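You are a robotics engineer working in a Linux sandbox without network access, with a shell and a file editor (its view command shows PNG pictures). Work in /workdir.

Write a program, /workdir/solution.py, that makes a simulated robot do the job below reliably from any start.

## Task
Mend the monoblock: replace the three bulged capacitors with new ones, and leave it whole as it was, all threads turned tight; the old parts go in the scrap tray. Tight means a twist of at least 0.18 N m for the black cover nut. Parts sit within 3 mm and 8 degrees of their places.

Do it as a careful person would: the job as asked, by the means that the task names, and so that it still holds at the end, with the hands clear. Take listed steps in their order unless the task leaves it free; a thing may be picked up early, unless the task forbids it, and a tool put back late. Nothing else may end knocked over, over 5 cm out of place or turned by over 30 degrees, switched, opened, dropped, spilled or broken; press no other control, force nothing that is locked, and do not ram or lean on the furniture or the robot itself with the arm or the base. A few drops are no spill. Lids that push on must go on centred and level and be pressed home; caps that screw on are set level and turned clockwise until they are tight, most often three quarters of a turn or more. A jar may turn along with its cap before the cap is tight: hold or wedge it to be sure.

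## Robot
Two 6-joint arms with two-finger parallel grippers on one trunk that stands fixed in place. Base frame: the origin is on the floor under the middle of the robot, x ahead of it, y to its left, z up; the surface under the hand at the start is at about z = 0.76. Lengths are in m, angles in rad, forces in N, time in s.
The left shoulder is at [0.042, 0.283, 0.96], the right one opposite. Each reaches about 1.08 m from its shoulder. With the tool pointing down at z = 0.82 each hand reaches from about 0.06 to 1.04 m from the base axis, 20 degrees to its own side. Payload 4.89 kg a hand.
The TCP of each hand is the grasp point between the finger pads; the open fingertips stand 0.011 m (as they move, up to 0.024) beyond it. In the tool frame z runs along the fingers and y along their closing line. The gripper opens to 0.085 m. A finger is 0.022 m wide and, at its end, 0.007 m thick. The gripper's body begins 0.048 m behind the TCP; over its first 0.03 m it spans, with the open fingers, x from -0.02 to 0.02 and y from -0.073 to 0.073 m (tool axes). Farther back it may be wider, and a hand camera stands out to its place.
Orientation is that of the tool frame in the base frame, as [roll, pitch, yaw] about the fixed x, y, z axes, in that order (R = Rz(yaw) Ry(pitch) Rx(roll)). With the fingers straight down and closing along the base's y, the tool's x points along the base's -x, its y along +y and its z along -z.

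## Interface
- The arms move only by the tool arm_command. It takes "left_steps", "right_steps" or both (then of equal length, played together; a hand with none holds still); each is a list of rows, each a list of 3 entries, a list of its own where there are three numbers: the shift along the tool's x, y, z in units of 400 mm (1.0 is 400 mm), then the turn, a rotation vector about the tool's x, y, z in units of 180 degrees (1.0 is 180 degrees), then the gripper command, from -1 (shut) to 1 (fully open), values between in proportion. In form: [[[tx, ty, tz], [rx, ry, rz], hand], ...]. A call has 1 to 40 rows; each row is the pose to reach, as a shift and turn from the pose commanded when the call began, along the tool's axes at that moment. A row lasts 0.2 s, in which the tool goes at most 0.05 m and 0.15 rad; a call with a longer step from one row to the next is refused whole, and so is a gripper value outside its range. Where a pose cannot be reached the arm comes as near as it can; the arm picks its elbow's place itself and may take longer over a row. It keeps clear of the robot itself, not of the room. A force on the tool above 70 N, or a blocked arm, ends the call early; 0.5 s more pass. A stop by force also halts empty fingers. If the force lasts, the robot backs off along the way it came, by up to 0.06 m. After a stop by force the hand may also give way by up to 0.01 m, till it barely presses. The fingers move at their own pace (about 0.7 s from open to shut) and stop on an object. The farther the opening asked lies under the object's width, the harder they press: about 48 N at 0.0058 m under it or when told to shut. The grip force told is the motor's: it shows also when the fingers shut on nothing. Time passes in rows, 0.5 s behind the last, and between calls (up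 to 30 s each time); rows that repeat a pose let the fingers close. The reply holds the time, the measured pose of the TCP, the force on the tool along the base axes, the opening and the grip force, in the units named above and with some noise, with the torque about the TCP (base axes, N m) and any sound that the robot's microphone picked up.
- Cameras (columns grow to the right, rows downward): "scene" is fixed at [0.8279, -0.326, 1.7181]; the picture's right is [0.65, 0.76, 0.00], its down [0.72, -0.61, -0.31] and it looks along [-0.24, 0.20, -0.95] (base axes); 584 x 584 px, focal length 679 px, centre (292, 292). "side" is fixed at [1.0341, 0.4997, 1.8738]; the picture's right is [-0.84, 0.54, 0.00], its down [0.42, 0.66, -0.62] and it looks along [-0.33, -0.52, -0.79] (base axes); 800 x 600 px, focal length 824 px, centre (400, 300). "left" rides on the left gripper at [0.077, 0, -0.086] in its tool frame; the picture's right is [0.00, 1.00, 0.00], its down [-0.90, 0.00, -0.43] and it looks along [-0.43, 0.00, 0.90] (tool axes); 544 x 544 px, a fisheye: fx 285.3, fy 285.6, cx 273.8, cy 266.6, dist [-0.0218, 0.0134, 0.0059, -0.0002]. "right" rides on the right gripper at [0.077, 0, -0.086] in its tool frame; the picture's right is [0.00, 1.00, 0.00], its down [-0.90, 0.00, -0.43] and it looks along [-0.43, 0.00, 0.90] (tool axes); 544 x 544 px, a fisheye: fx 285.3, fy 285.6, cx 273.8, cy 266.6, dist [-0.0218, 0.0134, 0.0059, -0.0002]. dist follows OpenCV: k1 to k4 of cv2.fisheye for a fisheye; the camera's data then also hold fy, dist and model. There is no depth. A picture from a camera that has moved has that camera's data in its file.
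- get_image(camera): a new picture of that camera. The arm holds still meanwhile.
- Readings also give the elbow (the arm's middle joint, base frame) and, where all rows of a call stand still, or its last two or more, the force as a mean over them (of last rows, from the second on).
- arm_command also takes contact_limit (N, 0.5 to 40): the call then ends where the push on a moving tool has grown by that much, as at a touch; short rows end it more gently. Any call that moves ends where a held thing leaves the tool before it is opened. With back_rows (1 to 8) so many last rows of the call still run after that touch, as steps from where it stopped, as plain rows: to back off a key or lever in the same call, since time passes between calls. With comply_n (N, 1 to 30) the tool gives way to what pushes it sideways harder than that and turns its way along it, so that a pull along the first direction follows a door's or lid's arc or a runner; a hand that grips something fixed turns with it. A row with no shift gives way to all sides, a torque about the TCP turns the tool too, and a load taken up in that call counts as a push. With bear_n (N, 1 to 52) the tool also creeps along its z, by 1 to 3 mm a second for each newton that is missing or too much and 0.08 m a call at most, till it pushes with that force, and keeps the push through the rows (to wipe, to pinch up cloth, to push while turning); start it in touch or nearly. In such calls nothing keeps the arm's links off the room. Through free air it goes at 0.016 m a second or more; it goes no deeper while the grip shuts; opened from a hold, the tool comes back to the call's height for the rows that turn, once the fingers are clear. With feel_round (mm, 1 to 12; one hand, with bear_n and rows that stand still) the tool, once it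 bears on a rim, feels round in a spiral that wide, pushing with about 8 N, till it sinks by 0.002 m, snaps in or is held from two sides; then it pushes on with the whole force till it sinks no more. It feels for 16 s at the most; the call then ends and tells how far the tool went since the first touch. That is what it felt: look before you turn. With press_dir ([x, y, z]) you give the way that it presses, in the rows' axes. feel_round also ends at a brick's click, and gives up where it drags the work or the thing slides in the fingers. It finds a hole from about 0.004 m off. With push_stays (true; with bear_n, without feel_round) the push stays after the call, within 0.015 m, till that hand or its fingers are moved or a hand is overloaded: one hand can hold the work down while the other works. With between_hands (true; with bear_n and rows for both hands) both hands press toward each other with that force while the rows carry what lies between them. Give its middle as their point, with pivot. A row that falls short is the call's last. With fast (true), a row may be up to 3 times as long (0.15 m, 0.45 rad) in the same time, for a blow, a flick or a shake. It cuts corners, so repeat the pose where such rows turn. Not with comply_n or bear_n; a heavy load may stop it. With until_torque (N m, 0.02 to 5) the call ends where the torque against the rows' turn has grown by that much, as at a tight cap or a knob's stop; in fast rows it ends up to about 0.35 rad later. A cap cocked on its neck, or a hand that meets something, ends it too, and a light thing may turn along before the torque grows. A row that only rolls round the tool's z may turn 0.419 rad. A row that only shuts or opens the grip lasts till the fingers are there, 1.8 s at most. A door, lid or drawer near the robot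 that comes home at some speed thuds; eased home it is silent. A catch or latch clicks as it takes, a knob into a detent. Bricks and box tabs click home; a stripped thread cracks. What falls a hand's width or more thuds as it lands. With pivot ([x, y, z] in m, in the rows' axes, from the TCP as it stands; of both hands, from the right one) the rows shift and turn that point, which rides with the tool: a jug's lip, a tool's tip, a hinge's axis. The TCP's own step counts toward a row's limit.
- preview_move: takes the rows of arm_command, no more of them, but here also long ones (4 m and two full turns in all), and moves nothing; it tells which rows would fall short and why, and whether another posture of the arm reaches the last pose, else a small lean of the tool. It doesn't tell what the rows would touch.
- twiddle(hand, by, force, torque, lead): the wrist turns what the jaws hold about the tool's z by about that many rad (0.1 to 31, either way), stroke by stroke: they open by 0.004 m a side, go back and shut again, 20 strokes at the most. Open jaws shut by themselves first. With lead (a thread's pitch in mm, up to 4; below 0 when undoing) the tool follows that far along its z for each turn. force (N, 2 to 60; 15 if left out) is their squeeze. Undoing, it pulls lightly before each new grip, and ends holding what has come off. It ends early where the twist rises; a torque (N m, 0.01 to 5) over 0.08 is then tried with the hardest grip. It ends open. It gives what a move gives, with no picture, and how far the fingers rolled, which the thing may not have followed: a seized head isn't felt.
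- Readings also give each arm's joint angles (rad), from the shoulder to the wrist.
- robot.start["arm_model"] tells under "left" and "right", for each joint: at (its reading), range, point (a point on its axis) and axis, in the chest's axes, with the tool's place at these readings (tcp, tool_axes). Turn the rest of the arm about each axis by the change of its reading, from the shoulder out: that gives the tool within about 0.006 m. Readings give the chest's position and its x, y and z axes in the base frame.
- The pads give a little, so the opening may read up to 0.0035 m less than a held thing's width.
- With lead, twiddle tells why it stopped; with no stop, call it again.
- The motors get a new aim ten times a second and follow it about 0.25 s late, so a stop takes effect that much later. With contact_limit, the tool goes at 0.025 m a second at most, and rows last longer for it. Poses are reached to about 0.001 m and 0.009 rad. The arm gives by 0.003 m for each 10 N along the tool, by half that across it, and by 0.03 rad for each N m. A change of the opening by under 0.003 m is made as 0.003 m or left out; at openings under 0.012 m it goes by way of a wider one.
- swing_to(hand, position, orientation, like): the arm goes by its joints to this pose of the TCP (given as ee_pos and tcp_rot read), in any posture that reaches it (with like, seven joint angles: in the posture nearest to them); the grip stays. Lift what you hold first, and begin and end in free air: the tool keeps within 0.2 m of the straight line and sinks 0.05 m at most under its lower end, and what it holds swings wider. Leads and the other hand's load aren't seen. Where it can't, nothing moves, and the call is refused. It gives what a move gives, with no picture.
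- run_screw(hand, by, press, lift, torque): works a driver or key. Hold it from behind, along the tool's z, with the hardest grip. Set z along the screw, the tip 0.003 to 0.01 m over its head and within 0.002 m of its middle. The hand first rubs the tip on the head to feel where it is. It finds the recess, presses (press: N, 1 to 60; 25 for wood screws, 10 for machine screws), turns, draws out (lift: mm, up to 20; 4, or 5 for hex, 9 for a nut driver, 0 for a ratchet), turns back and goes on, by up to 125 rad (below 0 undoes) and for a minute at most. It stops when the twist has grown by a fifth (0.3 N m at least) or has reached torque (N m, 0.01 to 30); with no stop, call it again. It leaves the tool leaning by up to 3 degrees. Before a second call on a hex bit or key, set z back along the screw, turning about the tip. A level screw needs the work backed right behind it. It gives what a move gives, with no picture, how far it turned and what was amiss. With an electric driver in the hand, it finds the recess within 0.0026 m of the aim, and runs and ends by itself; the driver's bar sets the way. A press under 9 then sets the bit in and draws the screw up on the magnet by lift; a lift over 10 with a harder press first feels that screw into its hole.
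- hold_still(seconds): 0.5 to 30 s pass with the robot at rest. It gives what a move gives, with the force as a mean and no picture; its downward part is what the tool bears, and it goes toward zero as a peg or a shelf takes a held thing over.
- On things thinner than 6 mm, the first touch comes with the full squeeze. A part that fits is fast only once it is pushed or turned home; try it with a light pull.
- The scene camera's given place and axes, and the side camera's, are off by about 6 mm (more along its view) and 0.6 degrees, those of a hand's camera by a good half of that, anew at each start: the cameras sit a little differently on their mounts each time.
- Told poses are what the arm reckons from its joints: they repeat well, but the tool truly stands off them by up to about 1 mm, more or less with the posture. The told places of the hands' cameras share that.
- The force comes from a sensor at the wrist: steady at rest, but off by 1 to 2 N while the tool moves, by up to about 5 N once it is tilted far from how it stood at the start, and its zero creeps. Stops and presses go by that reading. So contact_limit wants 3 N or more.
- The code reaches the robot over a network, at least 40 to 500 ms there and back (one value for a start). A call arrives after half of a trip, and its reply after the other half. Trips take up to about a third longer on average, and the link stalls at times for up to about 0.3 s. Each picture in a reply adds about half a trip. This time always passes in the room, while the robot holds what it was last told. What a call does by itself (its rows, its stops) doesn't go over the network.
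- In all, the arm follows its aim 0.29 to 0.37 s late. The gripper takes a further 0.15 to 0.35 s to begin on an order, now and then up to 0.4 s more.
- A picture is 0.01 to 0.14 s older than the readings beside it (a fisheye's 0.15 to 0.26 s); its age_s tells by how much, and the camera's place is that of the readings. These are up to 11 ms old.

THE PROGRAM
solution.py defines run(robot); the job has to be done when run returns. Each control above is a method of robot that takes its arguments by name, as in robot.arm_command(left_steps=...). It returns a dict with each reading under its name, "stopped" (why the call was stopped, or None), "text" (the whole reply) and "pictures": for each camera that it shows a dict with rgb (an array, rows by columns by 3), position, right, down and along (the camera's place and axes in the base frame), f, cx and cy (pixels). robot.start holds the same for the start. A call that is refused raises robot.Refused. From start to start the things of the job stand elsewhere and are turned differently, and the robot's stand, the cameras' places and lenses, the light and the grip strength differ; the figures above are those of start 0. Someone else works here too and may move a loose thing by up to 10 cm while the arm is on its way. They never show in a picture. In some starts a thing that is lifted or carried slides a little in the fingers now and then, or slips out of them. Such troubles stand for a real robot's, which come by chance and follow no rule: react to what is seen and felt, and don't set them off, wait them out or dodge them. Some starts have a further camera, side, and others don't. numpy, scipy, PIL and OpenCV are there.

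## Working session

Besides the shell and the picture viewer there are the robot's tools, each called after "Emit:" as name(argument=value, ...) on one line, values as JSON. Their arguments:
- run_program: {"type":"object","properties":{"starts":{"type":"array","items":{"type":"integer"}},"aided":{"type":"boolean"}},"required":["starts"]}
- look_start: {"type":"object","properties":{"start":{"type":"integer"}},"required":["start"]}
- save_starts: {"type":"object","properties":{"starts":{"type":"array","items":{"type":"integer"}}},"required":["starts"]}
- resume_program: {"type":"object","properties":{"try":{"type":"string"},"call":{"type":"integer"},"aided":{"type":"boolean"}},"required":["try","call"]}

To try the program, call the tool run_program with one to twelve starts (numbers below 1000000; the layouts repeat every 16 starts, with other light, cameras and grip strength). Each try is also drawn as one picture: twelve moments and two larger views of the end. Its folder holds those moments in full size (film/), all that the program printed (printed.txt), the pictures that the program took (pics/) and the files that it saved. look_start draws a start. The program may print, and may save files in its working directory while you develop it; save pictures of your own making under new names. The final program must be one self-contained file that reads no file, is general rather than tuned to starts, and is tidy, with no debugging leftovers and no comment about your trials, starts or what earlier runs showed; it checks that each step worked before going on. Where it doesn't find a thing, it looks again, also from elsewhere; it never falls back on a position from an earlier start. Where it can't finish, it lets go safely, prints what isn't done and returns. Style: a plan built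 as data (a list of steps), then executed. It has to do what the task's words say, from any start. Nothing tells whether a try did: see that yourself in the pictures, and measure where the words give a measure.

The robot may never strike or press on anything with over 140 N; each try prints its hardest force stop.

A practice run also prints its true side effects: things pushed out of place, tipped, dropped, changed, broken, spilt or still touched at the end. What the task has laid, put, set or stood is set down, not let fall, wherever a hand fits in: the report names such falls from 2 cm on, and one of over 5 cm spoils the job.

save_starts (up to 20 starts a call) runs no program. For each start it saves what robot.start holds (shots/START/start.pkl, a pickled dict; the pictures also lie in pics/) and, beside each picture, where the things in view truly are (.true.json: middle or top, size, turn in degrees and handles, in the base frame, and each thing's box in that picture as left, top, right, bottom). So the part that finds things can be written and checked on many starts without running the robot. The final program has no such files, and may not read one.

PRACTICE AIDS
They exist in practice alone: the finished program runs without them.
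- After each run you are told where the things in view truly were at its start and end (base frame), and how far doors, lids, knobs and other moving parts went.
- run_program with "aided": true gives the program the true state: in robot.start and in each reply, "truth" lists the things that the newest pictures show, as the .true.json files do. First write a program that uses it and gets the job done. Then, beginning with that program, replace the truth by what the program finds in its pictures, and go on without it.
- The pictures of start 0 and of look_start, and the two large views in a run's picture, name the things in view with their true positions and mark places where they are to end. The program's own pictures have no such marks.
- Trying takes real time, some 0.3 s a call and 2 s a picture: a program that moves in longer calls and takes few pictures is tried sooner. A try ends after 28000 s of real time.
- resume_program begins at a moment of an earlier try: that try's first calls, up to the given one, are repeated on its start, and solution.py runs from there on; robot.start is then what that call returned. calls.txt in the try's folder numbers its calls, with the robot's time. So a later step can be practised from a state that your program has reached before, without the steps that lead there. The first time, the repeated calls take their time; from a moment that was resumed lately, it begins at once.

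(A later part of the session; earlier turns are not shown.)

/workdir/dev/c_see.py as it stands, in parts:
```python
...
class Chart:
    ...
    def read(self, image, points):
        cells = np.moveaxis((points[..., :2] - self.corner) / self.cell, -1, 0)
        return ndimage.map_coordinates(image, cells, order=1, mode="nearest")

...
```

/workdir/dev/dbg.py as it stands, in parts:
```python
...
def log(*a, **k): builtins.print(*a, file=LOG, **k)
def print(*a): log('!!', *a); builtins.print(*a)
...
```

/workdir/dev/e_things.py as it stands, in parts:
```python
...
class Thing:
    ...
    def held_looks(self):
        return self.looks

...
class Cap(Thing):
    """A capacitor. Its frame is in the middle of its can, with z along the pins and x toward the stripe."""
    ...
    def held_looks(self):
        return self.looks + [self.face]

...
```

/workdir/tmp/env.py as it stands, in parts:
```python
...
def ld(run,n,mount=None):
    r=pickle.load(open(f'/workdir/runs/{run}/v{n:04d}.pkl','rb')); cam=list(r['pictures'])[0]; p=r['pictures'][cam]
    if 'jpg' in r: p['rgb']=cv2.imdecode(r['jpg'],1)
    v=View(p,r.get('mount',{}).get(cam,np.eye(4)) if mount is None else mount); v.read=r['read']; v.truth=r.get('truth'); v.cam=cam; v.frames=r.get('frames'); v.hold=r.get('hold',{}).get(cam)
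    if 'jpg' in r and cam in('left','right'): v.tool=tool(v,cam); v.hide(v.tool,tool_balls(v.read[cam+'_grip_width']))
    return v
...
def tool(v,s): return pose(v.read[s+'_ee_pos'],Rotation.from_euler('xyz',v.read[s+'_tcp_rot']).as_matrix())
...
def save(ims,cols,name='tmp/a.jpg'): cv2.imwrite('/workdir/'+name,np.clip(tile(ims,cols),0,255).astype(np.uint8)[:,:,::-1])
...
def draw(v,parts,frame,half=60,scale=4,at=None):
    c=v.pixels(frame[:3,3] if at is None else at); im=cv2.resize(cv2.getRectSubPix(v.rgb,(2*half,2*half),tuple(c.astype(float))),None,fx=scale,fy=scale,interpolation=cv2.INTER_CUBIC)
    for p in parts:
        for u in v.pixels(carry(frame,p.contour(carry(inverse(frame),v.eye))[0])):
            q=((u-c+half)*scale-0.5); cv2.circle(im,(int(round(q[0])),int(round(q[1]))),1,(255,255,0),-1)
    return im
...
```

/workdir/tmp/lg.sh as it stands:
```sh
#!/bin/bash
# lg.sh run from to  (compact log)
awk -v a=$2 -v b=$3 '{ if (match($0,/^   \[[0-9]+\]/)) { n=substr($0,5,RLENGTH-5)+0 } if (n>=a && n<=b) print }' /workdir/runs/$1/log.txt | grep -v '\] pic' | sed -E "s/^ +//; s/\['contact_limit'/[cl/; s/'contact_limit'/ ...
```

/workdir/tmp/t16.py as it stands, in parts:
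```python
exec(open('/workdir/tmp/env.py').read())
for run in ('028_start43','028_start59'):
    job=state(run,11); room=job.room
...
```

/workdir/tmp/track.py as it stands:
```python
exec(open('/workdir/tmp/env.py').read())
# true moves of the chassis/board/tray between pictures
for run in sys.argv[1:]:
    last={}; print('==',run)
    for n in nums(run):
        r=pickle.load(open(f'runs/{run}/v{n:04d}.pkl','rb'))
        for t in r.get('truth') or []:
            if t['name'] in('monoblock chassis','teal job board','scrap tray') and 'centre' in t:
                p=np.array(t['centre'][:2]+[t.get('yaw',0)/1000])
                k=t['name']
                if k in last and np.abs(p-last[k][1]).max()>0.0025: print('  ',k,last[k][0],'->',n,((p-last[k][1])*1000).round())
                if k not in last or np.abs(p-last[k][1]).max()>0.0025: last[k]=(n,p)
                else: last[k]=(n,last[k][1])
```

Emit:
run_program(starts=[38,44,59,43,46,48,49,51,52,53], aided=true)

```text
start 38: the program ran to its end; ended at 1568 s after 807 calls; force stops 0; side effects: none; picture: runs/029_start38/film.png
truly, at the start (base frame, m): finned cover middle [0.738, -0.01, 0.835], turned -90.0 degrees; new capacitor middle [0.633, -0.151, 0.784], turned -80.0 degrees; new capacitor middle [0.636, -0.23, 0.784], turned 5.0 degrees; new capacitor middle [0.629, 0.007, 0.784], turned 45.0 degrees; black cover nut middle [0.738, 0.073, 0.855], turned -90.0 degrees; black cover nut middle [0.738, -0.093, 0.855], turned -90.0 degrees; scrap tray top [0.746, -0.342, 0.776], turned -64.0 degrees; scrap tray middle [0.746, -0.342, 0.784], turned -64.0 degrees; monoblock chassis middle [0.738, -0.007, 0.813], turned -90.0 degrees; teal job board middle [0.708, -0.03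, 0.772], turned -90.0 degrees
truly, at the end (base frame, m): finned cover middle [0.74, -0.012, 0.835], turned -90.0 degrees; new capacitor middle [0.762, -0.011, 0.806], turned -90.0 degrees; new capacitor middle [0.761, 0.031, 0.805], turned -90.0 degrees; new capacitor middle [0.762, -0.053, 0.805], turned -90.0 degrees; black cover nut middle [0.739, 0.072, 0.855], turned 47.0 degrees; black cover nut middle [0.74, -0.094, 0.855], turned -129.0 degrees; bulged capacitor middle [0.715, -0.386, 0.789], turned -155.0 degrees; bulged capacitor middle [0.78, -0.348, 0.789], turned -175.0 degrees; bulged capacitor middle [0.739, -0.346, 0.794], turned -154.0 degrees; scrap tray top [0.746, -0.342, 0.776], turned -64.0 degrees; scrap tray middle [0.746, -0.342, 0.784], turned -64.0 degrees
LEFT 0 t 1567.7

start 44: the program ran to its end; ended at 1494 s after 837 calls; force stops 0; side effects: none; picture: runs/029_start44/film.png
truly, at the start (base frame, m): finned cover middle [0.788, -0.01, 0.835], turned -90.0 degrees; new capacitor middle [0.897, 0.027, 0.772], turned 77.0 degrees; new capacitor middle [0.661, -0.083, 0.784], turned 60.0 degrees; new capacitor middle [0.747, -0.159, 0.784], turned -63.0 degrees; black cover nut middle [0.788, 0.073, 0.855], turned -90.0 degrees; black cover nut middle [0.788, -0.093, 0.855], turned -90.0 degrees; scrap tray top [0.773, -0.342, 0.776], turned -90.0 degrees; scrap tray middle [0.773, -0.342, 0.784], turned -90.0 degrees; monoblock chassis middle [0.788, -0.007, 0.813], turned -90.0 degrees; teal job board middle [0.758, -0.03, 0.772], turned -90.0 degrees
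truly, at the end (base frame, m): finned cover middle [0.79, -0.011, 0.835], turned -90.0 degrees; new capacitor middle [0.811, -0.054, 0.806], turned -90.0 degrees; new capacitor middle [0.811, 0.031, 0.805], turned -90.0 degrees; new capacitor middle [0.811, -0.011, 0.806], turned -90.0 degrees; black cover nut middle [0.789, 0.072, 0.855], turned 110.0 degrees; black cover nut middle [0.789, -0.094, 0.855], turned 112.0 degrees; bulged capacitor middle [0.819, -0.365, 0.789], turned -180.0 degrees; bulged capacitor middle [0.717, -0.317, 0.789], turned -180.0 degrees; bulged capacitor middle [0.766, -0.367, 0.789], turned 180.0 degrees; scrap tray top [0.773, -0.343, 0.776], turned -90.0 degrees; scrap tray middle [0.773, -0.343, 0.784], turned -90.0 degrees
LEFT 0 t 1493.7

start 59: the program ran to its end; ended at 1967 s after 955 calls; force stops 0; side effects: none; picture: runs/029_start59/film.png
truly, at the start (base frame, m): finned cover middle [0.888, -0.11, 0.835], turned -90.0 degrees; new capacitor middle [0.986, -0.2, 0.778], turned -106.0 degrees; new capacitor middle [0.779, -0.14, 0.784], turned -10.0 degrees; new capacitor middle [0.787, -0.297, 0.784], turned 14.0 degrees; black cover nut middle [0.888, -0.027, 0.855], turned -90.0 degrees; black cover nut middle [0.888, -0.193, 0.855], turned -90.0 degrees; scrap tray top [0.873, -0.442, 0.776], turned -90.0 degrees; scrap tray middle [0.873, -0.442, 0.784], turned -90.0 degrees
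truly, at the end (base frame, m): finned cover middle [0.898, -0.145, 0.835], turned -90.0 degrees; new capacitor middle [0.921, -0.186, 0.806], turned -89.0 degrees; new capacitor middle [0.92, -0.144, 0.806], turned -89.0 degrees; new capacitor middle [0.92, -0.102, 0.806], turned -89.0 degrees; black cover nut middle [0.897, -0.061, 0.855], turned -33.0 degrees; black cover nut middle [0.899, -0.227, 0.855], turned 13.0 degrees; bulged capacitor middle [0.832, -0.423, 0.789], turned -180.0 degrees; bulged capacitor middle [0.93, -0.423, 0.789], turned -180.0 degrees; bulged capacitor middle [0.872, -0.423, 0.789], turned -180.0 degrees; scrap tray top [0.876, -0.449, 0.776], turned -90.0 degrees
lift off the cover: the cover slipped out of the fingers
fit a new capacitor: the new capacitor is no longer where it was
fit a new capacitor: the foam strip is no longer where it was
LEFT 0 t 1967.1

start 43: the program ran to its end; ended at 2372 s after 1451 calls; force stops 0; side effects: ca nut0 is still touched; picture: runs/029_start43/film.png
truly, at the start (base frame, m): finned cover middle [0.888, -0.11, 0.835], turned -90.0 degrees; new capacitor middle [0.986, -0.2, 0.778], turned -106.0 degrees; new capacitor middle [0.779, -0.14, 0.784], turned -10.0 degrees; new capacitor middle [0.787, -0.297, 0.784], turned 14.0 degrees; black cover nut middle [0.888, -0.027, 0.855], turned -90.0 degrees; black cover nut middle [0.888, -0.193, 0.855], turned -90.0 degrees; scrap tray top [0.873, -0.442, 0.776], turned -90.0 degrees
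truly, at the end (base frame, m): clamp bar middle [0.911, -0.11, 0.834], turned -90.0 degrees; finned cover middle [0.89, -0.11, 0.835], turned -90.0 degrees; new capacitor middle [0.911, -0.11, 0.806], turned -90.0 degrees; new capacitor middle [0.911, -0.152, 0.806], turned -90.0 degrees; new capacitor middle [0.911, -0.068, 0.806], turned -90.0 degrees; black cover nut middle [0.889, -0.027, 0.856], turned 24.0 degrees; black cover nut middle [0.769, -0.22, 0.779], turned -146.0 degrees; bulged capacitor middle [0.826, -0.469, 0.789], turned -180.0 degrees; bulged capacitor middle [0.914, -0.417, 0.789], turned 180.0 degrees; bulged capacitor middle [0.87, -0.469, 0.789], turned 180.0 degrees; scrap tray top [0.873, -0.443, 0.776], turned -90.0 degrees; monoblock chassis middle [0.889, -0.106, 0.813], turned -90.0 degrees; teal job board middle [0.858, -0.131, 0.772], turned -90.0 degrees; insulating tape middle [1.04, -0.15, 0.769], turned -90.0 degrees; pliers middle [1.09, -0.058, 0.768], turned -10.0 degrees; flat screwdriver middle [1.1, 0.035, 0.775], turned 5.0 degrees
fit a new capacitor: no new capacitor could be brought to its socket
screw a cover nut tight: the cover nut is not to be seen
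screw a cover nut tight: the cover nut is not to be seen
402, in pinch
    self.grip(width - 0.007 if width > 0.015 else 0.0)
    ~~~~~~~~~^^^^^^^^^^^^^^^^^^^^^^^^^^^^^^^^^^^^^^^^^
  File "solution.py", line 398, in grip
    self.play([self.aim])
    ~~~~~~~~~^^^^^^^^^^^^
  File "solution.py", line 330, in play
    reply = self.link.call("arm_command", **{f"{self.side}_steps": rows}, **options)
  File "solution.py", line 2215, in _dropping
    return _logged(self, name, **a)
  File "solution.py", line 2082, in _logged
    if COUNT[0] > 1450: raise RuntimeError('too long')
                        ^^^^^^^^^^^^^^^^^^^^^^^^^^^^^^
RuntimeError: too long

LEFT 3 t 2371.8

start 46: the program ran to its end; ended at 1732 s after 875 calls; force stops 0; side effects: none; picture: runs/029_start46/film.png
truly, at the start (base frame, m): finned cover middle [0.788, -0.06, 0.835], turned -90.0 degrees; new capacitor middle [0.832, -0.184, 0.785], turned 52.0 degrees; new capacitor middle [0.845, -0.282, 0.785], turned 158.0 degrees; new capacitor middle [0.896, 0.012, 0.772], turned 160.0 degrees; black cover nut middle [0.788, 0.023, 0.855], turned -90.0 degrees; black cover nut middle [0.788, -0.143, 0.855], turned -90.0 degrees; scrap tray top [0.773, -0.392, 0.776], turned -90.0 degrees; scrap tray middle [0.773, -0.392, 0.784], turned -90.0 degrees; teal job board middle [0.758, -0.08, 0.772], turned -90.0 degrees; monoblock chassis middle [0.788, -0.057, 0.813], turned -90.0 degrees
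truly, at the end (base frame, m): finned cover middle [0.787, -0.083, 0.835], turned -83.0 degrees; new capacitor middle [0.808, -0.08, 0.806], turned -83.0 degrees; new capacitor middle [0.804, -0.039, 0.806], turned -83.0 degrees; new capacitor middle [0.813, -0.122, 0.806], turned -83.0 degrees; black cover nut middle [0.777, 0.0, 0.855], turned 90.0 degrees; black cover nut middle [0.796, -0.165, 0.855], turned 3.0 degrees; bulged capacitor middle [0.82, -0.375, 0.789], turned -180.0 degrees; bulged capacitor middle [0.731, -0.366, 0.789], turned -179.0 degrees; bulged capacitor middle [0.772, -0.374, 0.789], turned -179.0 degrees; scrap tray top [0.773, -0.392, 0.776], turned -90.0 degrees; scrap tray middle [0.773, -0.392, 0.784], turned -90.0 degrees
LEFT 0 t 1731.6

start 48: the program ran to its end; ended at 1468 s after 789 calls; force stops 0; side effects: none; picture: runs/029_start48/film.png
truly, at the start (base frame, m): finned cover middle [0.738, -0.01, 0.835], turned -90.0 degrees; new capacitor middle [0.645, -0.253, 0.784], turned 47.0 degrees; new capacitor middle [0.845, -0.19, 0.778], turned -49.0 degrees; new capacitor middle [0.646, -0.162, 0.784], turned 46.0 degrees; black cover nut middle [0.738, 0.073, 0.855], turned -90.0 degrees; black cover nut middle [0.738, -0.093, 0.855], turned -90.0 degrees; scrap tray top [0.723, -0.342, 0.776], turned -90.0 degrees; monoblock chassis middle [0.738, -0.007, 0.813], turned -90.0 degrees; scrap tray middle [0.723, -0.342, 0.784], turned -90.0 degrees; teal job board middle [0.708, -0.03, 0.772], turned -90.0 degrees; cross screwdriver middle [0.94, 0.19, 0.775], turned -6.0 degrees; flat screwdriver middle [0.95, 0.135, 0.775], turned 5.0 degrees; sponge middle [0.9, -0.32, 0.776]; pliers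 middle [0.94, 0.042, 0.768], turned -10.0 degrees; insulating tape middle [0.89, -0.05, 0.769], turned -90.0 degrees; steel parts dish middle [0.92, 0.37, 0.781], turned -90.0 degrees
truly, at the end (base frame, m): finned cover middle [0.737, -0.012, 0.835], turned -90.0 degrees; new capacitor middle [0.759, 0.031, 0.806], turned -90.0 degrees; new capacitor middle [0.76, -0.053, 0.805], turned -90.0 degrees; new capacitor middle [0.76, -0.011, 0.806], turned -90.0 degrees; black cover nut middle [0.737, 0.072, 0.855], turned 148.0 degrees; black cover nut middle [0.738, -0.094, 0.855], turned 130.0 degrees; bulged capacitor middle [0.768, -0.369, 0.789], turned 179.0 degrees; bulged capacitor middle [0.668, -0.36, 0.788], turned -14.0 degrees; bulged capacitor middle [0.722, -0.369, 0.789], turned 180.0 degrees; scrap tray top [0.723, -0.343, 0.776], turned -90.0 degrees; scrap tray middle [0.723, -0.343, 0.784], turned -90.0 degrees
LEFT 0 t 1468.2

start 49: the program ran to its end; ended at 1527 s after 817 calls; force stops 0; side effects: none; picture: runs/029_start49/film.png
truly, at the start (base frame, m): finned cover middle [0.738, -0.06, 0.835], turned -90.0 degrees; new capacitor middle [0.641, -0.3, 0.784], turned 63.0 degrees; new capacitor middle [0.84, -0.198, 0.772], turned -6.0 degrees; new capacitor middle [0.644, 0.015, 0.784], turned 39.0 degrees; black cover nut middle [0.738, 0.023, 0.855], turned -90.0 degrees; black cover nut middle [0.738, -0.143, 0.855], turned -90.0 degrees; scrap tray top [0.723, -0.392, 0.776], turned -90.0 degrees; scrap tray middle [0.723, -0.392, 0.784], turned -90.0 degrees; teal job board middle [0.708, -0.08, 0.772], turned -90.0 degrees; monoblock chassis middle [0.738, -0.057, 0.813], turned -90.0 degrees
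truly, at the end (base frame, m): finned cover middle [0.738, -0.06, 0.835], turned -90.0 degrees; new capacitor middle [0.76, -0.018, 0.805], turned -90.0 degrees; new capacitor middle [0.76, -0.102, 0.806], turned -90.0 degrees; new capacitor middle [0.76, -0.06, 0.805], turned -90.0 degrees; black cover nut middle [0.738, 0.023, 0.855], turned 115.0 degrees; black cover nut middle [0.738, -0.143, 0.855], turned -15.0 degrees; bulged capacitor middle [0.675, -0.369, 0.789], turned -180.0 degrees; bulged capacitor middle [0.776, -0.37, 0.788], turned 156.0 degrees; bulged capacitor middle [0.72, -0.366, 0.788], turned 180.0 degrees; scrap tray top [0.723, -0.392, 0.776], turned -90.0 degrees; scrap tray middle [0.723, -0.392, 0.784], turned -90.0 degrees
screw a cover nut tight: the fingers did not close on the cover nut
LEFT 0 t 1526.9

start 51: the program ran to its end; ended at 1702 s after 897 calls; force stops 0; side effects: none; picture: runs/029_start51/film.png
truly, at the start (base frame, m): finned cover middle [0.788, -0.01, 0.835], turned -90.0 degrees; new capacitor middle [0.73, -0.142, 0.785], turned 73.0 degrees; new capacitor middle [0.673, -0.082, 0.785], turned 21.0 degrees; new capacitor middle [0.691, -0.247, 0.785], turned -57.0 degrees; black cover nut middle [0.788, 0.073, 0.855], turned -90.0 degrees; black cover nut middle [0.788, -0.093, 0.855], turned -90.0 degrees; scrap tray top [0.773, -0.342, 0.776], turned -90.0 degrees; scrap tray middle [0.773, -0.342, 0.784], turned -90.0 degrees; monoblock chassis middle [0.788, -0.007, 0.813], turned -90.0 degrees
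truly, at the end (base frame, m): finned cover middle [0.788, -0.008, 0.835], turned -89.0 degrees; new capacitor middle [0.81, -0.049, 0.805], turned -89.0 degrees; new capacitor middle [0.809, -0.007, 0.805], turned -89.0 degrees; new capacitor middle [0.808, 0.035, 0.806], turned -89.0 degrees; black cover nut middle [0.785, 0.075, 0.855], turned 41.0 degrees; black cover nut middle [0.789, -0.091, 0.855], turned 3.0 degrees; bulged capacitor middle [0.82, -0.321, 0.789], turned -180.0 degrees; bulged capacitor middle [0.763, -0.323, 0.789], turned -20.0 degrees; bulged capacitor middle [0.726, -0.324, 0.789], turned -179.0 degrees; scrap tray top [0.773, -0.342, 0.776], turned -90.0 degrees; scrap tray middle [0.773, -0.342, 0.784], turned -90.0 degrees
LEFT 0 t 1702.2

start 52: the program ran to its end; ended at 1773 s after 817 calls; force stops 0; side effects: none; picture: runs/029_start52/film.png
truly, at the start (base frame, m): finned cover middle [0.838, -0.01, 0.835], turned -90.0 degrees; new capacitor middle [0.732, -0.107, 0.784], turned 112.0 degrees; new capacitor middle [0.709, -0.171, 0.784], turned 89.0 degrees; new capacitor middle [0.899, -0.144, 0.784], turned 29.0 degrees; black cover nut middle [0.838, 0.073, 0.855], turned -90.0 degrees; black cover nut middle [0.838, -0.093, 0.855], turned -90.0 degrees; scrap tray top [0.823, -0.342, 0.776], turned -90.0 degrees; scrap tray middle [0.823, -0.342, 0.784], turned -90.0 degrees; monoblock chassis middle [0.838, -0.007, 0.813], turned -90.0 degrees; teal job board middle [0.808, -0.03, 0.772], turned -90.0 degrees
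truly, at the end (base frame, m): finned cover middle [0.839, -0.013, 0.835], turned -89.0 degrees; new capacitor middle [0.861, -0.054, 0.806], turned -89.0 degrees; new capacitor middle [0.86, 0.03, 0.805], turned -89.0 degrees; new capacitor middle [0.86, -0.012, 0.806], turned -89.0 degrees; black cover nut middle [0.837, 0.071, 0.855], turned 80.0 degrees; black cover nut middle [0.84, -0.095, 0.855], turned 57.0 degrees; bulged capacitor middle [0.776, -0.342, 0.794], turned -180.0 degrees; bulged capacitor middle [0.863, -0.317, 0.789], turned 179.0 degrees; bulged capacitor middle [0.822, -0.343, 0.794], turned -180.0 degrees; scrap tray top [0.823, -0.342, 0.776], turned -90.0 degrees
fit a new capacitor: the new capacitor is no longer where it was
LEFT 0 t 1772.5

start 53: the program ran to its end; ended at 1973 s after 860 calls; force stops 0; side effects: none; picture: runs/029_start53/film.png
truly, at the start (base frame, m): finned cover middle [0.788, -0.06, 0.835], turned -90.0 degrees; new capacitor middle [0.765, -0.199, 0.784], turned 46.0 degrees; new capacitor middle [0.7, -0.312, 0.784], turned 103.0 degrees; new capacitor middle [0.844, -0.225, 0.784], turned 112.0 degrees; black cover nut middle [0.788, 0.023, 0.855], turned -90.0 degrees; black cover nut middle [0.788, -0.143, 0.855], turned -90.0 degrees; scrap tray top [0.773, -0.392, 0.776], turned -90.0 degrees; monoblock chassis middle [0.788, -0.057, 0.813], turned -90.0 degrees; scrap tray middle [0.773, -0.392, 0.784], turned -90.0 degrees; teal job board middle [0.758, -0.08, 0.772], turned -90.0 degrees
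truly, at the end (base frame, m): finned cover middle [0.788, -0.059, 0.835], turned -90.0 degrees; new capacitor middle [0.81, -0.101, 0.806], turned -90.0 degrees; new capacitor middle [0.81, -0.017, 0.805], turned -90.0 degrees; new capacitor middle [0.81, -0.059, 0.806], turned -90.0 degrees; black cover nut middle [0.788, 0.023, 0.855], turned 139.0 degrees; black cover nut middle [0.788, -0.143, 0.855], turned 33.0 degrees; bulged capacitor middle [0.821, -0.372, 0.789], turned -179.0 degrees; bulged capacitor middle [0.721, -0.414, 0.788], turned 153.0 degrees; bulged capacitor middle [0.771, -0.367, 0.789], turned -179.0 degrees; scrap tray top [0.773, -0.392, 0.776], turned -90.0 degrees; scrap tray middle [0.773, -0.392, 0.784], turned -90.0 degrees
LEFT 0 t 1972.8
```

```bash
cd /workdir; grep -nE '^==|^!!' runs/029_start43/log.txt; python3 tmp/track.py 029_start43 029_start59 029_start46 029_start52; grep -E '^==|^!!' runs/029_start59/log.txt | head -20
```

```text
1:== step 0 find the monoblock call 0 wall 0
6:== step 1 look the bench over call 4 wall 2
41:== step 2 unscrew a cover nut call 38 wall 329
116:== step 3 unscrew a cover nut call 99 wall 471
240:== step 4 lift off the cover call 209 wall 827
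276:== step 5 lift off the hold-down bar call 236 wall 877
311:== step 6 pull a bulged capacitor and scrap it call 263 wall 916
366:== step 7 pull a bulged capacitor and scrap it call 307 wall 1016
423:== step 8 pull a bulged capacitor and scrap it call 353 wall 1112
480:== step 9 fit a new capacitor call 399 wall 1212
772:== step 10 fit a new capacitor call 599 wall 1645
1241:!! fit a new capacitor: no new capacitor could be brought to its socket
1252:== step 11 fit a new capacitor call 931 wall 2246
1646:== step 12 put the hold-down bar back call 1222 wall 2736
1686:== step 13 put the cover back call 1254 wall 2782
1722:== step 14 screw a cover nut tight call 1283 wall 2829
1755:!! screw a cover nut tight: the cover nut is not to be seen
1788:!! screw a cover nut tight: the cover nut is not to be seen
1941:!! LEFT 3 t 2371.8
== 029_start43
== 029_start59
   scrap tray 524 -> 532 [ 2. -7.  0.]
   monoblock chassis 530 -> 532 [  9. -33.   1.]
   teal job board 530 -> 532 [ 2. -7.  0.]
== 029_start46
   monoblock chassis 504 -> 506 [ -3. -22.   6.]
== 029_start52
== step 0 find the monoblock call 0 wall 0
== step 1 look the bench over call 4 wall 4
== step 2 unscrew a cover nut call 38 wall 316
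== step 3 unscrew a cover nut call 96 wall 466
== step 4 lift off the cover call 220 wall 918
!! lift off the cover: the cover slipped out of the fingers
== step 5 lift off the hold-down bar call 268 wall 1001
== step 6 pull a bulged capacitor and scrap it call 292 wall 1037
== step 7 pull a bulged capacitor and scrap it call 336 wall 1130
== step 8 pull a bulged capacitor and scrap it call 383 wall 1243
== step 9 fit a new capacitor call 428 wall 1379
== step 10 fit a new capacitor call 491 wall 1567
!! fit a new capacitor: the new capacitor is no longer where it was
== step 11 fit a new capacitor call 577 wall 1769
!! fit a new capacitor: the foam strip is no longer where it was
== step 12 put the hold-down bar back call 698 wall 2020
== step 13 put the cover back call 727 wall 2071
== step 14 screw a cover nut tight call 759 wall 2126
== step 15 screw a cover nut tight call 883 wall 2573
== step 16 take the hands clear call 954 wall 2786
```

```bash
cd /workdir; awk '/== step 9 /,/== step 12 /' runs/029_start43/log.txt | grep -E "examine|choose|stand|^!!|^==|lower|set_down|hold " | grep -v '\[\] \[\]' | cut -c1-190 | head -90
```

```text
== step 9 fit a new capacitor call 399 wall 1212
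   choose new capacitor<0.7786 -0.1431 0.7851 y-99.7 z[ 0.17  0.99 -0.  ]> arr40 arr40 -> (right <-0.0147 0.0000 -0.0114 y0.0 z[0.79 0.   0.61]> 0.0380) cpu 0.1
   choose new capacitor<0.7871 -0.2995 0.7853 y103.1 z[-0.23  0.97  0.  ]> arr40 arr40 -> (right <-0.0147 0.0000 -0.0114 y0.0 z[0.79 0.   0.61]> 0.0300) cpu 0.1
   examine -> (new capacitor<0.7877 -0.2986 0.7864 y-78.0 z[-0.21  0.98 -0.  ]> False) 
   choose new capacitor<0.7877 -0.2986 0.7864 y-78.0 z[-0.21  0.98 -0.  ]> arr40 arr40 -> (right <-0.0147 0.0000 -0.0114 y0.0 z[0.79 0.   0.61]> 0.0300) cpu 0.1
   hold new capacitor match 0.25 shift [0. 0. 0.] turn [0. 0. 0.]
   hold new capacitor match 0.20 shift [0. 0. 0.] turn [0. 0. 0.]
   lower right <0.9058 -0.3366 0.8014 y-89.8 z[ 0. -0. -1.]> 0.0070 -> 0.0063 
   hold new capacitor match 0.17 shift [0. 0. 0.] turn [0. 0. 0.]
   lower right <0.9069 -0.3571 0.8014 y-89.8 z[ 0. -0. -1.]> 0.0070 -> 0.0063 
   set_down right arr12 arr12 -> False 
   hold new capacitor match 0.20 shift [0. 0. 0.] turn [0. 0. 0.]
   lower right <0.8309 -0.3175 0.8014 y-89.9 z[-0. -0. -1.]> 0.0070 -> 0.0064 
   hold new capacitor match 0.20 shift [0. 0. 0.] turn [0. 0. 0.]
   lower right <0.8319 -0.2943 0.8014 y-89.8 z[-0. -0. -1.]> 0.0070 -> 0.0064 
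   set_down right arr6 arr6 -> False 
   stand right -> False 
   hold new capacitor match 0.23 shift [0. 0. 0.] turn [0. 0. 0.]
   lower right <0.8078 -0.2499 0.7853 y-150.0 z[-0.5   0.87  0.  ]> 0.0000 -> 0.0010 
   set_down right arr5364 arr5364 -> True 
   choose new capacitor<0.7786 -0.1431 0.7851 y-99.7 z[ 0.17  0.99 -0.  ]> arr40 arr40 -> (right <-0.0147 0.0000 -0.0114 y0.0 z[0.79 0.   0.61]> 0.0380) cpu 0.1
   choose new capacitor<0.8078 -0.2499 0.7853 y-150.0 z[-0.5   0.87  0.  ]> arr32 arr32 -> (right <-0.0149 0.0040 -0.0120 y-15.0 z[ 0.76 -0.2   0.61]> 0.0380) cpu 0.1
   examine -> (new capacitor<0.8089 -0.2506 0.7850 y-59.0 z[-0.51  0.86 -0.  ]> False) 
   choose new capacitor<0.8089 -0.2506 0.7850 y-59.0 z[-0.51  0.86 -0.  ]> arr40 arr40 -> (right <-0.0147 0.0000 -0.0114 y0.0 z[0.79 0.   0.61]> 0.0380) cpu 0.1
   hold new capacitor match 0.22 shift [0. 0. 0.] turn [0. 0. 0.]
   hold new capacitor match 0.19 shift [0. 0. 0.] turn [0. 0. 0.]
   lower right <0.9054 -0.3370 0.8014 y-89.9 z[ 0. -0. -1.]> 0.0070 -> 0.0078 
   hold new capacitor match 0.18 shift [0. 0. 0.] turn [0. 0. 0.]
   lower right <0.9067 -0.3181 0.8014 y-89.7 z[ 0. -0. -1.]> 0.0070 -> 0.0079 
   hold new capacitor match 0.19 shift [0. 0. 0.] turn [0. 0. 0.]
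   lower right <0.9050 -0.3571 0.8014 y-89.8 z[ 0. -0. -1.]> 0.0070 -> 0.0078 
   set_down right arr12 arr12 -> False 
   hold new capacitor match 0.19 shift [0. 0. 0.] turn [0. 0. 0.]
   lower right <0.8307 -0.3179 0.8014 y-90.0 z[-0. -0. -1.]> 0.0070 -> 0.0079 
   hold new capacitor match 0.20 shift [0. 0. 0.] turn [0. 0. 0.]
   lower right <0.8315 -0.2945 0.8014 y-89.8 z[-0. -0. -1.]> 0.0070 -> 0.0077 
   set_down right arr6 arr6 -> False 
   stand right -> False 
   hold new capacitor match 0.15 shift [0. 0. 0.] turn [0. 0. 0.]
   lower right <0.7878 -0.3499 0.7853 y180.0 z[0. 1. 0.]> 0.0000 -> -0.0001 
   set_down right arr5364 arr5364 -> True 
   choose new capacitor<0.7786 -0.1431 0.7851 y-99.7 z[ 0.17  0.99 -0.  ]> arr40 arr40 -> (right <-0.0147 0.0000 -0.0114 y0.0 z[0.79 0.   0.61]> 0.0380) cpu 0.1
   choose new capacitor<0.7878 -0.3499 0.7853 y180.0 z[0. 1. 0.]> arr32 arr32 -> (right <-0.0134 0.0077 -0.0120 y-30.0 z[ 0.68 -0.39  0.61]> 0.0380) cpu 0.1
   examine -> (new capacitor<0.7878 -0.3500 0.7855 y-91.4 z[ 0.02  1.   -0.  ]> False) 
   choose new capacitor<0.7878 -0.3500 0.7855 y-91.4 z[ 0.02  1.   -0.  ]> arr40 arr40 -> (right <-0.0147 0.0000 -0.0114 y0.0 z[0.79 0.   0.61]> 0.0380) cpu 0.1
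   hold new capacitor match 0.17 shift [0. 0. 0.] turn [0. 0. 0.]
   hold new capacitor match 0.19 shift [0. 0. 0.] turn [0. 0. 0.]
   lower right <0.9058 -0.3571 0.8014 y-90.0 z[ 0. -0. -1.]> 0.0070 -> 0.0079 
   set_down right arr12 arr12 -> False 
   hold new capacitor match 0.22 shift [0. 0. 0.] turn [0. 0. 0.]
   lower right <0.8312 -0.3175 0.8014 y-90.0 z[-0. -0. -1.]> 0.0070 -> 0.0080 
   hold new capacitor match 0.23 shift [0. 0. 0.] turn [0. 0. 0.]
   lower right <0.8320 -0.2941 0.8014 y-89.7 z[-0. -0. -1.]> 0.0070 -> 0.0010 
   set_down right arr6 arr6 -> True 
   stand right -> True 
   choose new capacitor<0.7786 -0.1431 0.7851 y-99.7 z[ 0.17  0.99 -0.  ]> arr40 arr40 -> (right <-0.0147 0.0000 -0.0114 y0.0 z[0.79 0.   0.61]> 0.0380) cpu 0.1
   examine -> (new capacitor<0.8333 -0.2964 0.8001 y-87.3 z[ 0. -0. -1.]> True) 
   choose new capacitor<0.8333 -0.2964 0.8001 y-87.3 z[ 0. -0. -1.]> arr192 arr192 -> (right <-0.0045 -0.0012 -0.0161 y-165.0 z[0.19 0.05 0.98]> 0.0380) cpu 0.4
   hold new capacitor match 0.33 shift [-1.13  0.02 -0.  ] turn [0.   0.51 0.  ]
   lower right <0.9108 -0.0679 0.8109 y89.3 z[ 0. -0. -1.]> 0.0070 -> 0.0050 
== step 10 fit a new capacitor call 599 wall 1645
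   choose new capacitor<0.7786 -0.1431 0.7851 y-99.7 z[ 0.17  0.99 -0.  ]> arr40 arr40 -> (right <-0.0147 0.0000 -0.0114 y0.0 z[0.79 0.   0.61]> 0.0380) cpu 0.1
   examine -> (new capacitor<0.7791 -0.1421 0.7859 y-100.1 z[ 0.18  0.98 -0.  ]> False) 
   choose new capacitor<0.7791 -0.1421 0.7859 y-100.1 z[ 0.18  0.98 -0.  ]> arr40 arr40 -> (right <-0.0147 -0.0000 -0.0134 y0.0 z[0.79 0.   0.61]> 0.0380) cpu 0.1
   hold new capacitor match 0.24 shift [0. 0. 0.] turn [0. 0. 0.]
   hold new capacitor match 0.14 shift [0. 0. 0.] turn [0. 0. 0.]
   lower right <0.9059 -0.3571 0.8014 y-89.8 z[ 0. -0. -1.]> 0.0070 -> 0.0055 
   set_down right arr12 arr12 -> False 
   hold new capacitor match 0.18 shift [0. 0. 0.] turn [0. 0. 0.]
   lower right <0.8311 -0.3174 0.8014 y-90.0 z[-0. -0. -1.]> 0.0070 -> 0.0056 
   hold new capacitor match 0.19 shift [0. 0. 0.] turn [0. 0. 0.]
   lower right <0.8321 -0.2942 0.8014 y-89.7 z[-0. -0. -1.]> 0.0070 -> 0.0056 
   set_down right arr6 arr6 -> False 
   stand right -> False 
   hold new capacitor match 0.19 shift [0. 0. 0.] turn [0. 0. 0.]
   lower right <0.8078 -0.2499 0.7853 y180.0 z[0. 1. 0.]> 0.0000 -> 0.0003 
   set_down right arr5472 arr5472 -> True 
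   choose new capacitor<0.8078 -0.2499 0.7853 y180.0 z[0. 1. 0.]> arr32 arr32 -> (right <-0.0142 0.0038 -0.0134 y-15.0 z[ 0.76 -0.2   0.61]> 0.0380) cpu 0.1
   examine -> (new capacitor<0.8096 -0.2505 0.7864 y-89.9 z[-0.  1. -0.]> False) 
   choose new capacitor<0.8096 -0.2505 0.7864 y-89.9 z[-0.  1. -0.]> arr40 arr40 -> (right <-0.0147 0.0000 -0.0114 y0.0 z[0.79 0.   0.61]> 0.0380) cpu 0.1
   hold new capacitor match 0.22 shift [0. 0. 0.] turn [0. 0. 0.]
   hold new capacitor match 0.18 shift [0. 0. 0.] turn [0. 0. 0.]
   lower right <0.9058 -0.3179 0.8014 y-89.7 z[ 0. -0. -1.]> 0.0070 -> 0.0056 
   hold new capacitor match 0.20 shift [0. 0. 0.] turn [0. 0. 0.]
   lower right <0.9067 -0.3364 0.8014 y-89.8 z[ 0. -0. -1.]> 0.0070 -> 0.0057 
   hold new capacitor match 0.19 shift [0. 0. 0.] turn [0. 0. 0.]
   lower right <0.9047 -0.3571 0.8014 y-89.8 z[ 0. -0. -1.]> 0.0070 -> 0.0056 
   set_down right arr12 arr12 -> False 
   hold new capacitor match 0.20 shift [0. 0. 0.] turn [0. 0. 0.]
   lower right <0.8308 -0.3179 0.8014 y-89.9 z[-0. -0. -1.]> 0.0070 -> 0.0058 
```

```bash
cd /workdir; sed -n 1,135p dev/c_see.py; bash tmp/lg.sh 029_start43 404 430 170
```

```text
# ---------------------------------------------------------------- seeing

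SHADES = {
    "red": lambda r, g, b: 2 * (r - g - np.abs(g - b)) / (r + 20),
    "green": lambda r, g, b: 2.5 * (g - np.maximum(r, b)) / (g + 20),
    "blue": lambda r, g, b: 2 * (b - np.maximum(3 * r - 2 * g, g)) / (b + 20),
    "yellow": lambda r, g, b: 1.5 * (g - b - 3 * np.abs(0.86 * r - g)) / (g + 20),
    "teal": lambda r, g, b: 2.5 * (np.minimum(g, b) - r - np.abs(g - b)) / (g + 20),
    "pink": lambda r, g, b: (np.minimum(r - g, 0.7 * b) - 2 * np.maximum(g - b, 0)) / 50,
    "brown": lambda r, g, b: 5 / (r + 20) * np.min(
        [0.9 * r - g, 2 * (g - b), 1.5 * g - 0.66 * r, 1.4 * b - 0.63 * g, 1.4 * r - 2.5 * g + 1.1 * b], axis=0),
    "wood": lambda r, g, b: np.minimum(1 - (np.abs(g - 0.7 * r) + np.maximum(b - 0.72 * g, 0)) / (0.22 * r + 2), (r - b - 12) / 30),
    "grey": lambda r, g, b: 1 - 2.4 * np.ptp([r, g, b], axis=0) / (np.max([r, g, b], axis=0) + 20),
    "black": lambda r, g, b: 1.25 - (np.ptp([r, g, b], axis=0) + 0.2 * g) / 40,
    "white": lambda r, g, b: np.min([r, g, b], axis=0) / 130 - 0.2,
}


def shade(view, name):
    """An image that is about 1 where a pixel has the named colour, and 0 or less where it has not."""
    if name not in view.layers:
        view.layers[name] = SHADES[name](*cv2.split(view.rgb)).astype(np.float32)
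    return view.layers[name]


class Prism:
    """A part of a thing's looks: a circle (one size) or rectangle (two half sizes) drawn out along z."""

    def __init__(self, colour, size, low, high=None, x=0.0, y=0.0, hole=False, count=40, sides=(0, 1, 2, 3)):
        self.colour, self.centre, self.sign = colour, vec(x, y, 0), -1 if hole else 1
        self.low, self.high = low, low if high is None else high
        self.radius = size if np.isscalar(size) else None
        if self.radius:
            self.normals = heading(np.arange(count) * 2 * np.pi / count)
            self.points = self.normals * size + self.centre
        else:
            half, points, normals = vec(size, 0), [], []
            for out in heading(np.array(sides) * QUARTER):
                along = np.cross(UP, out) * half
                n = max(4, round(count * np.abs(along).sum() / (2 * half.sum())))
                points += [out * half + along * share for share in np.linspace(-1, 1, n + 2)[1:-1]]
                normals += [out] * n
            self.points, self.normals = np.array(points) + self.centre, np.array(normals)

    def contour(self, eye):
        """Points on the outline as it shows from the eye, and the way out of the colour at each."""
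        facing = ((eye - self.points) * self.normals).sum(1) > 0
        points, ways = [], []
        for z, up in ((self.high, 1), (self.low, -1)):
            on = facing ^ (up * (eye[2] - z) > 0)
            rim, out = self.points[on] + UP * z, self.normals[on]
            way = unit(np.cross(rim - eye, np.cross(UP, out)))
            points.append(rim)
            ways.append(way * np.sign((way * (out + UP * up)).sum(1))[:, None])
        aside = (eye - self.centre) * [1, 1, 0]
        if self.radius and np.linalg.norm(aside) > 2 * self.radius:
            n = int(len(self.points) * (self.high - self.low) / (2 * np.pi * self.radius) * np.hypot(*unit(eye)[:2]))
            for side in (-1, 1):
                out = heading(bearing(aside) + side * np.arccos(self.radius / np.linalg.norm(aside)))
                points.append(self.centre + out * self.radius + UP * np.linspace(self.low, self.high, n + 2)[1:-1, None])
                ways.append(np.tile(out, (n, 1)))
        return np.vstack(points), self.sign * np.vstack(ways)


def edges(view, part, frame, width):
    """Seeks a part's outline within width of where it should be. Rows: point, way, miss, pixel size, strength."""
    eye = carry(inverse(frame), view.eye)
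    points, ways = part.contour(eye)
    pixel = np.linalg.norm(points - eye, axis=1) / view.focal[0]
    step, index = np.maximum(width, 3 * pixel) / 10, np.arange(-16, 17)
    lines = carry(frame, (points[:, None] + (step[:, None] * index)[..., None] * ways[:, None]).reshape(-1, 3))
    lines = lines.reshape(-1, len(index), 3)
    profile = view.sample(shade(view, part.colour), lines)
    usable = view.sample(view.usable, lines) > 0
    drop = -8 * ndimage.gaussian_filter1d(profile, 2.2, order=1)[:, 6:-6]
    inside = np.clip(2.5 * ndimage.gaussian_filter1d(profile, 1.5)[:, 1:-11], 0, 1)
    clear = ndimage.minimum_filter1d(usable, 9)[:, 6:-6]
    strength = np.clip(drop, 0, None) * inside * clear
    best = np.argmax(np.sqrt(strength) * (1 - 0.005 * index[6:-6] ** 2), 1)
    found = np.clip(2.5 * np.take_along_axis(strength, best[:, None], 1)[:, 0], 0, 1)
    slope = np.linalg.norm(ndimage.gaussian_filter1d(view.sample(view.rgb, lines), 2.2, 1, order=1), axis=2)[:, 6:-6]
    for _ in range(5):
        middle = np.clip(best, 1, 19)
        around = np.take_along_axis(slope, middle[:, None] + [-1, 0, 1], 1)
        best = middle + np.argmax(around, 1) - 1
    bend = np.minimum(around @ [1, -2, 1], -1e-6)
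    miss = (middle - 10 + np.clip(around @ [0.5, 0, -0.5] / bend, -1, 1)) * step
    return np.c_[points, ways, miss, pixel, found][clear[:, 10]]


def fit(views, parts, frame, slack, width=0.006, axes=None):
    """Moves a frame till the outlines of its parts lie on the pictures' edges. slack tells how far it may be off
    along and about the axes (its own if none are given). Returns it, and the share of the outlines that match."""
    stiff, moved = 1 / np.maximum(np.asarray(slack, float), 1e-6) ** 2, np.zeros(6)
    inner = np.eye(3) if axes is None else axes.T @ frame[:3, :3]
    for width in width * np.array([1, 0.8, 0.5, 0.3, 0.15, 0, 0]):
        rows = np.vstack([edges(view, part, frame, width) for view in views for part in parts] + [np.zeros((0, 9))])
        if len(rows) < 12:
            return frame, 0.0
        point, way, miss, pixel, found = rows[:, :3] @ inner.T, rows[:, 3:6] @ inner.T, *rows[:, 6:].T
        lever, move = np.c_[way, np.cross(point, way)], np.zeros(6)
        for scale in (2, 1, 0.7):
            off = (miss - lever @ move) / (scale * np.maximum(pixel, width / 4))
            weight = found ** 2 / (1 + off ** 2) ** 2 / (2 * pixel) ** 2
            move = np.linalg.solve((lever.T * weight) @ lever + np.diag(stiff), lever.T @ (weight * miss) - stiff * moved)
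        frame, moved = frame @ pose(move[:3] @ inner, spin(move[3:] @ inner)), moved + move
    return frame, float(np.mean(found * np.exp(-((miss - lever @ move) / (1.2 * pixel)) ** 2)))


class Chart:
    """A square grid over a part of the bench."""

    def __init__(self, centre, half, cell):
        self.cell, self.corner = cell, np.asarray(centre[:2]) - half
        self.shape = tuple(np.ceil(2 * np.broadcast_to(half, 2) / cell).astype(int))

    def place(self, cells, z):
        cells = np.asarray(cells)
        return np.concatenate([self.corner + cells * self.cell, np.full(cells.shape[:-1] + (1,), z)], -1)

    def plane(self, z):
        return self.place(np.moveaxis(np.indices(self.shape), 0, -1), z)

    def read(self, image, points):
        cells = np.moveaxis((points[..., :2] - self.corner) / self.cell, -1, 0)
        return ndimage.map_coordinates(image, cells, order=1, mode="nearest")

    def votes(self, views, colours, z):
        """For each cell at that height: how many views show one of the colours there, and how many show the cell."""
        plane, shown, seen = self.plane(z), 0.0, 0.0
        for view in views:
            usable = view.sample(view.usable, plane)
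            colour = view.sample(np.max([shade(view, name) for name in colours], 0), plane)
[404] 744.2 R n6 0.7880 -0.2994 0.8353 y2.166 F -1.0 0.0 -0.4 Tz 0.01 w 0.0851 0.1  
locate right new capacitor<0.7880 -0.2994 0.7862 y-76.6 z[-0.2   0.97 -0.12]> ->  
examine -> (new capacitor<0.7877 -0.2986 0.7864 y-78.0 z[-0.21  0.98 -0.  ]> False) 
choose new capacitor<0.7877 -0.2986 0.7864 y-78.0 z[-0.21  0.98 -0.  ]> arr40 arr40 -> (right <-0.0147 0.0000 -0.0114 y0.0 z[0.79 0.   0.61]> 0.0300) cpu 0.1
[406] 752.2 R n7 0.7959 -0.3335 0.8328 y1.775 F -0.5 0.8 -0.6 Tz 0.01 w 0.0304 0.0  
sight new capacitor<0.7877 -0.2986 0.7864 y-78.0 z[-0.21  0.98 -0.  ]> -> <0.7875 -0.3015 0.7864 y-78.6 z[-0.21  0.98 -0.  ]> m0.51
[408] 753.8 R n2 0.7931 -0.3225 0.8186 y1.777 F -0.3 0.2 -0.6 Tz 0.02 w 0.0304 0.1 {cl: 5} 
[409] 756.1 R n8 0.7904 -0.3097 0.8013 y1.775 F -0.1 0.2 -0.3 Tz 0.03 w 0.0304 0.0 {cl: 4.0} 
[410] 757.3 R n1 0.7903 -0.3096 0.8013 y1.775 F -0.2 0.2 -0.3 Tz 0.03 w 0.0248 30.9  
[411] 759.0 R n5 0.7906 -0.3096 0.8200 y1.775 F -0.2 0.4 -1.4 Tz 0.01 w 0.0248 30.6 {cl: 15} 
hold new capacitor match 0.25 shift [0. 0. 0.] turn [0. 0. 0.]
read_stripe <0.7880 -0.2986 0.8056 y176.3 z[-0.21  0.98  0.  ]> -> <0.7880 -0.2986 0.8056 y-168.3 z[-0.21  0.98  0.  ]> 
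[413] 763.5 R n18 0.9029 -0.3240 0.8403 y1.934 F -0.3 -0.4 0.1 Tz 0.05 w 0.0248 31.0  
hold new capacitor match 0.20 shift [0. 0. 0.] turn [0. 0. 0.]
sight foam strip<0.9074 -0.3101 0.7734 y0.1> -> <0.9057 -0.3084 0.7734 y0.2> m0.94
[415] 764.6 R n1 0.9009 -0.3230 0.8395 y1.934 F 0.0 -0.5 0.2 Tz 0.02 w 0.0248 31.3  
[416] 766.0 R n4 0.9009 -0.3230 0.8248 y1.934 F -0.4 -0.5 -0.1 Tz 0.07 w 0.0248 30.3 {cl: 5} 
[417] 767.1 R n2 0.9009 -0.3230 0.8249 y1.934 F -0.3 -0.6 0.1 Tz 0.06 w 0.0248 31.0  
[418] 768.2 R n2 0.9010 -0.3219 0.8246 y1.934 F 0.0 -0.6 0.4 Tz 0.04 w 0.0248 30.7  
[419] 769.2 R n2 0.9001 -0.3229 0.8244 y1.934 F 0.4 -0.5 0.2 Tz -0.01 w 0.0248 30.9  
[420] 771.2 R n14 0.8997 -0.3232 0.8190 y1.934 F 0.6 -0.7 1.6 Tz 0.02 w 0.0248 30.4 {cl: 3.0} STOP7 the force on the tool changed by as much
lower right <0.9058 -0.3366 0.8014 y-89.8> 0.0070 -> 0.0063 
[421] 772.0 R n1 0.8999 -0.3234 0.8339 y1.934 F -0.4 -0.6 0.0 Tz 0.06 w 0.0248 30.6  
[422] 773.1 R n2 0.9028 -0.3432 0.8394 y1.934 F 0.1 -0.1 0.1 Tz -0.01 w 0.0248 31.1  
hold new capacitor match 0.17 shift [0. 0. 0.] turn [0. 0. 0.]
sight foam strip<0.9074 -0.3101 0.7734 y0.1> -> <0.9057 -0.3101 0.7734 y0.2> m0.92
[424] 774.2 R n1 0.9017 -0.3429 0.8393 y1.934 F 0.2 -0.7 0.2 Tz 0.02 w 0.0248 31.6  
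[425] 775.5 R n3 0.9019 -0.3431 0.8242 y1.934 F -0.5 -0.1 0.2 Tz 0.07 w 0.0248 31.0 {cl: 5} 
[426] 776.5 R n2 0.9017 -0.3429 0.8251 y1.934 F -0.5 -0.3 0.3 Tz 0.08 w 0.0248 30.8  
[427] 777.6 R n2 0.9017 -0.3429 0.8250 y1.934 F -0.5 -0.4 0.2 Tz 0.07 w 0.0248 31.0  
[428] 778.7 R n2 0.9014 -0.3440 0.8240 y1.934 F -0.6 -0.4 0.5 Tz 0.09 w 0.0248 30.8  
[429] 780.6 R n14 0.9017 -0.3437 0.8190 y1.934 F -0.4 -0.2 1.3 Tz 0.05 w 0.0248 30.7 {cl: 3.0} STOP7 the force on the tool changed by as much
lower right <0.9069 -0.3571 0.8014 y-89.8> 0.0070 -> 0.0063 
[430] 781.5 R n1 0.9017 -0.3443 0.8334 y1.934 F -0.4 -0.5 -0.4 Tz 0.06 w 0.0248 30.8  
set_down right arr12 arr12 -> False 
```

```bash
cd /workdir; cat > tmp/t17.py <<'EOF'
exec(open('/workdir/tmp/env.py').read())
cap=Cap('blue')
ims=[]
def holds(run):
    out=[];n=0
    for l in open(f'/workdir/runs/{run}/log.txt'):
        if l.startswith('   ['): n=int(l[4:l.index(']')])
        if l.startswith('   hold new'): out.append((n,float(l.split('match')[1].split()[0])))
    return out
for run in sorted(glob.glob('/workdir/runs/02[789]_*')):
    run=run.split('/')[-1]; h=holds(run)
    if h: print(run,len(h),np.percentile([m for _,m in h],[0,25,50,75]))
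for run,ks in (('029_start43',(0,1,6)),('028_start43',(0,1)),('029_start48',(1,))):
    for k in ks:
        n,m=holds(run)[k]; v=ld(run,n); f=v.tool@v.hold[1]
        ims.append(draw(v,cap.held_looks(),f,half=70,scale=3.6))
save(ims,3)
EOF
python3 tmp/t17.py
```

```text
027_start32 16 [0.16   0.5425 0.6    0.685 ]
027_start33 12 [0.39   0.455  0.58   0.6825]
027_start35 10 [0.2    0.4625 0.61   0.6875]
027_start36 12 [0.32   0.4275 0.53   0.63  ]
027_start37 14 [0.44   0.5125 0.61   0.6875]
027_start40 12 [0.41   0.57   0.635  0.7025]
027_start41 12 [0.24   0.2575 0.385  0.4975]
027_start46 48 [0.32 0.47 0.52 0.56]
027_start47 11 [0.37  0.445 0.49  0.6  ]
028_start38 9 [0.24 0.32 0.4  0.47]
028_start39 12 [0.19  0.26  0.29  0.405]
028_start42 10 [0.32   0.4725 0.555  0.635 ]
028_start43 10 [0.25   0.3025 0.415  0.4275]
028_start45 10 [0.36   0.48   0.51   0.5625]
028_start46 14 [0.39   0.4825 0.55   0.57  ]
028_start50 12 [0.42   0.495  0.57   0.6725]
028_start57 12 [0.23   0.305  0.47   0.5625]
028_start59 7 [0.31  0.365 0.43  0.545]
029_start38 14 [0.31   0.3725 0.425  0.515 ]
029_start43 68 [0.14  0.19  0.205 0.22 ]
029_start44 15 [0.27  0.335 0.43  0.53 ]
029_start46 14 [0.37   0.4125 0.45   0.5275]
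029_start48 11 [0.18  0.54  0.66  0.685]
029_start49 12 [0.44   0.5975 0.63   0.6625]
029_start51 19 [0.32  0.385 0.46  0.515]
029_start52 12 [0.18   0.385  0.5    0.5825]
029_start53 20 [0.23   0.38   0.44   0.5325]
029_start59 13 [0.24 0.38 0.48 0.53]
```

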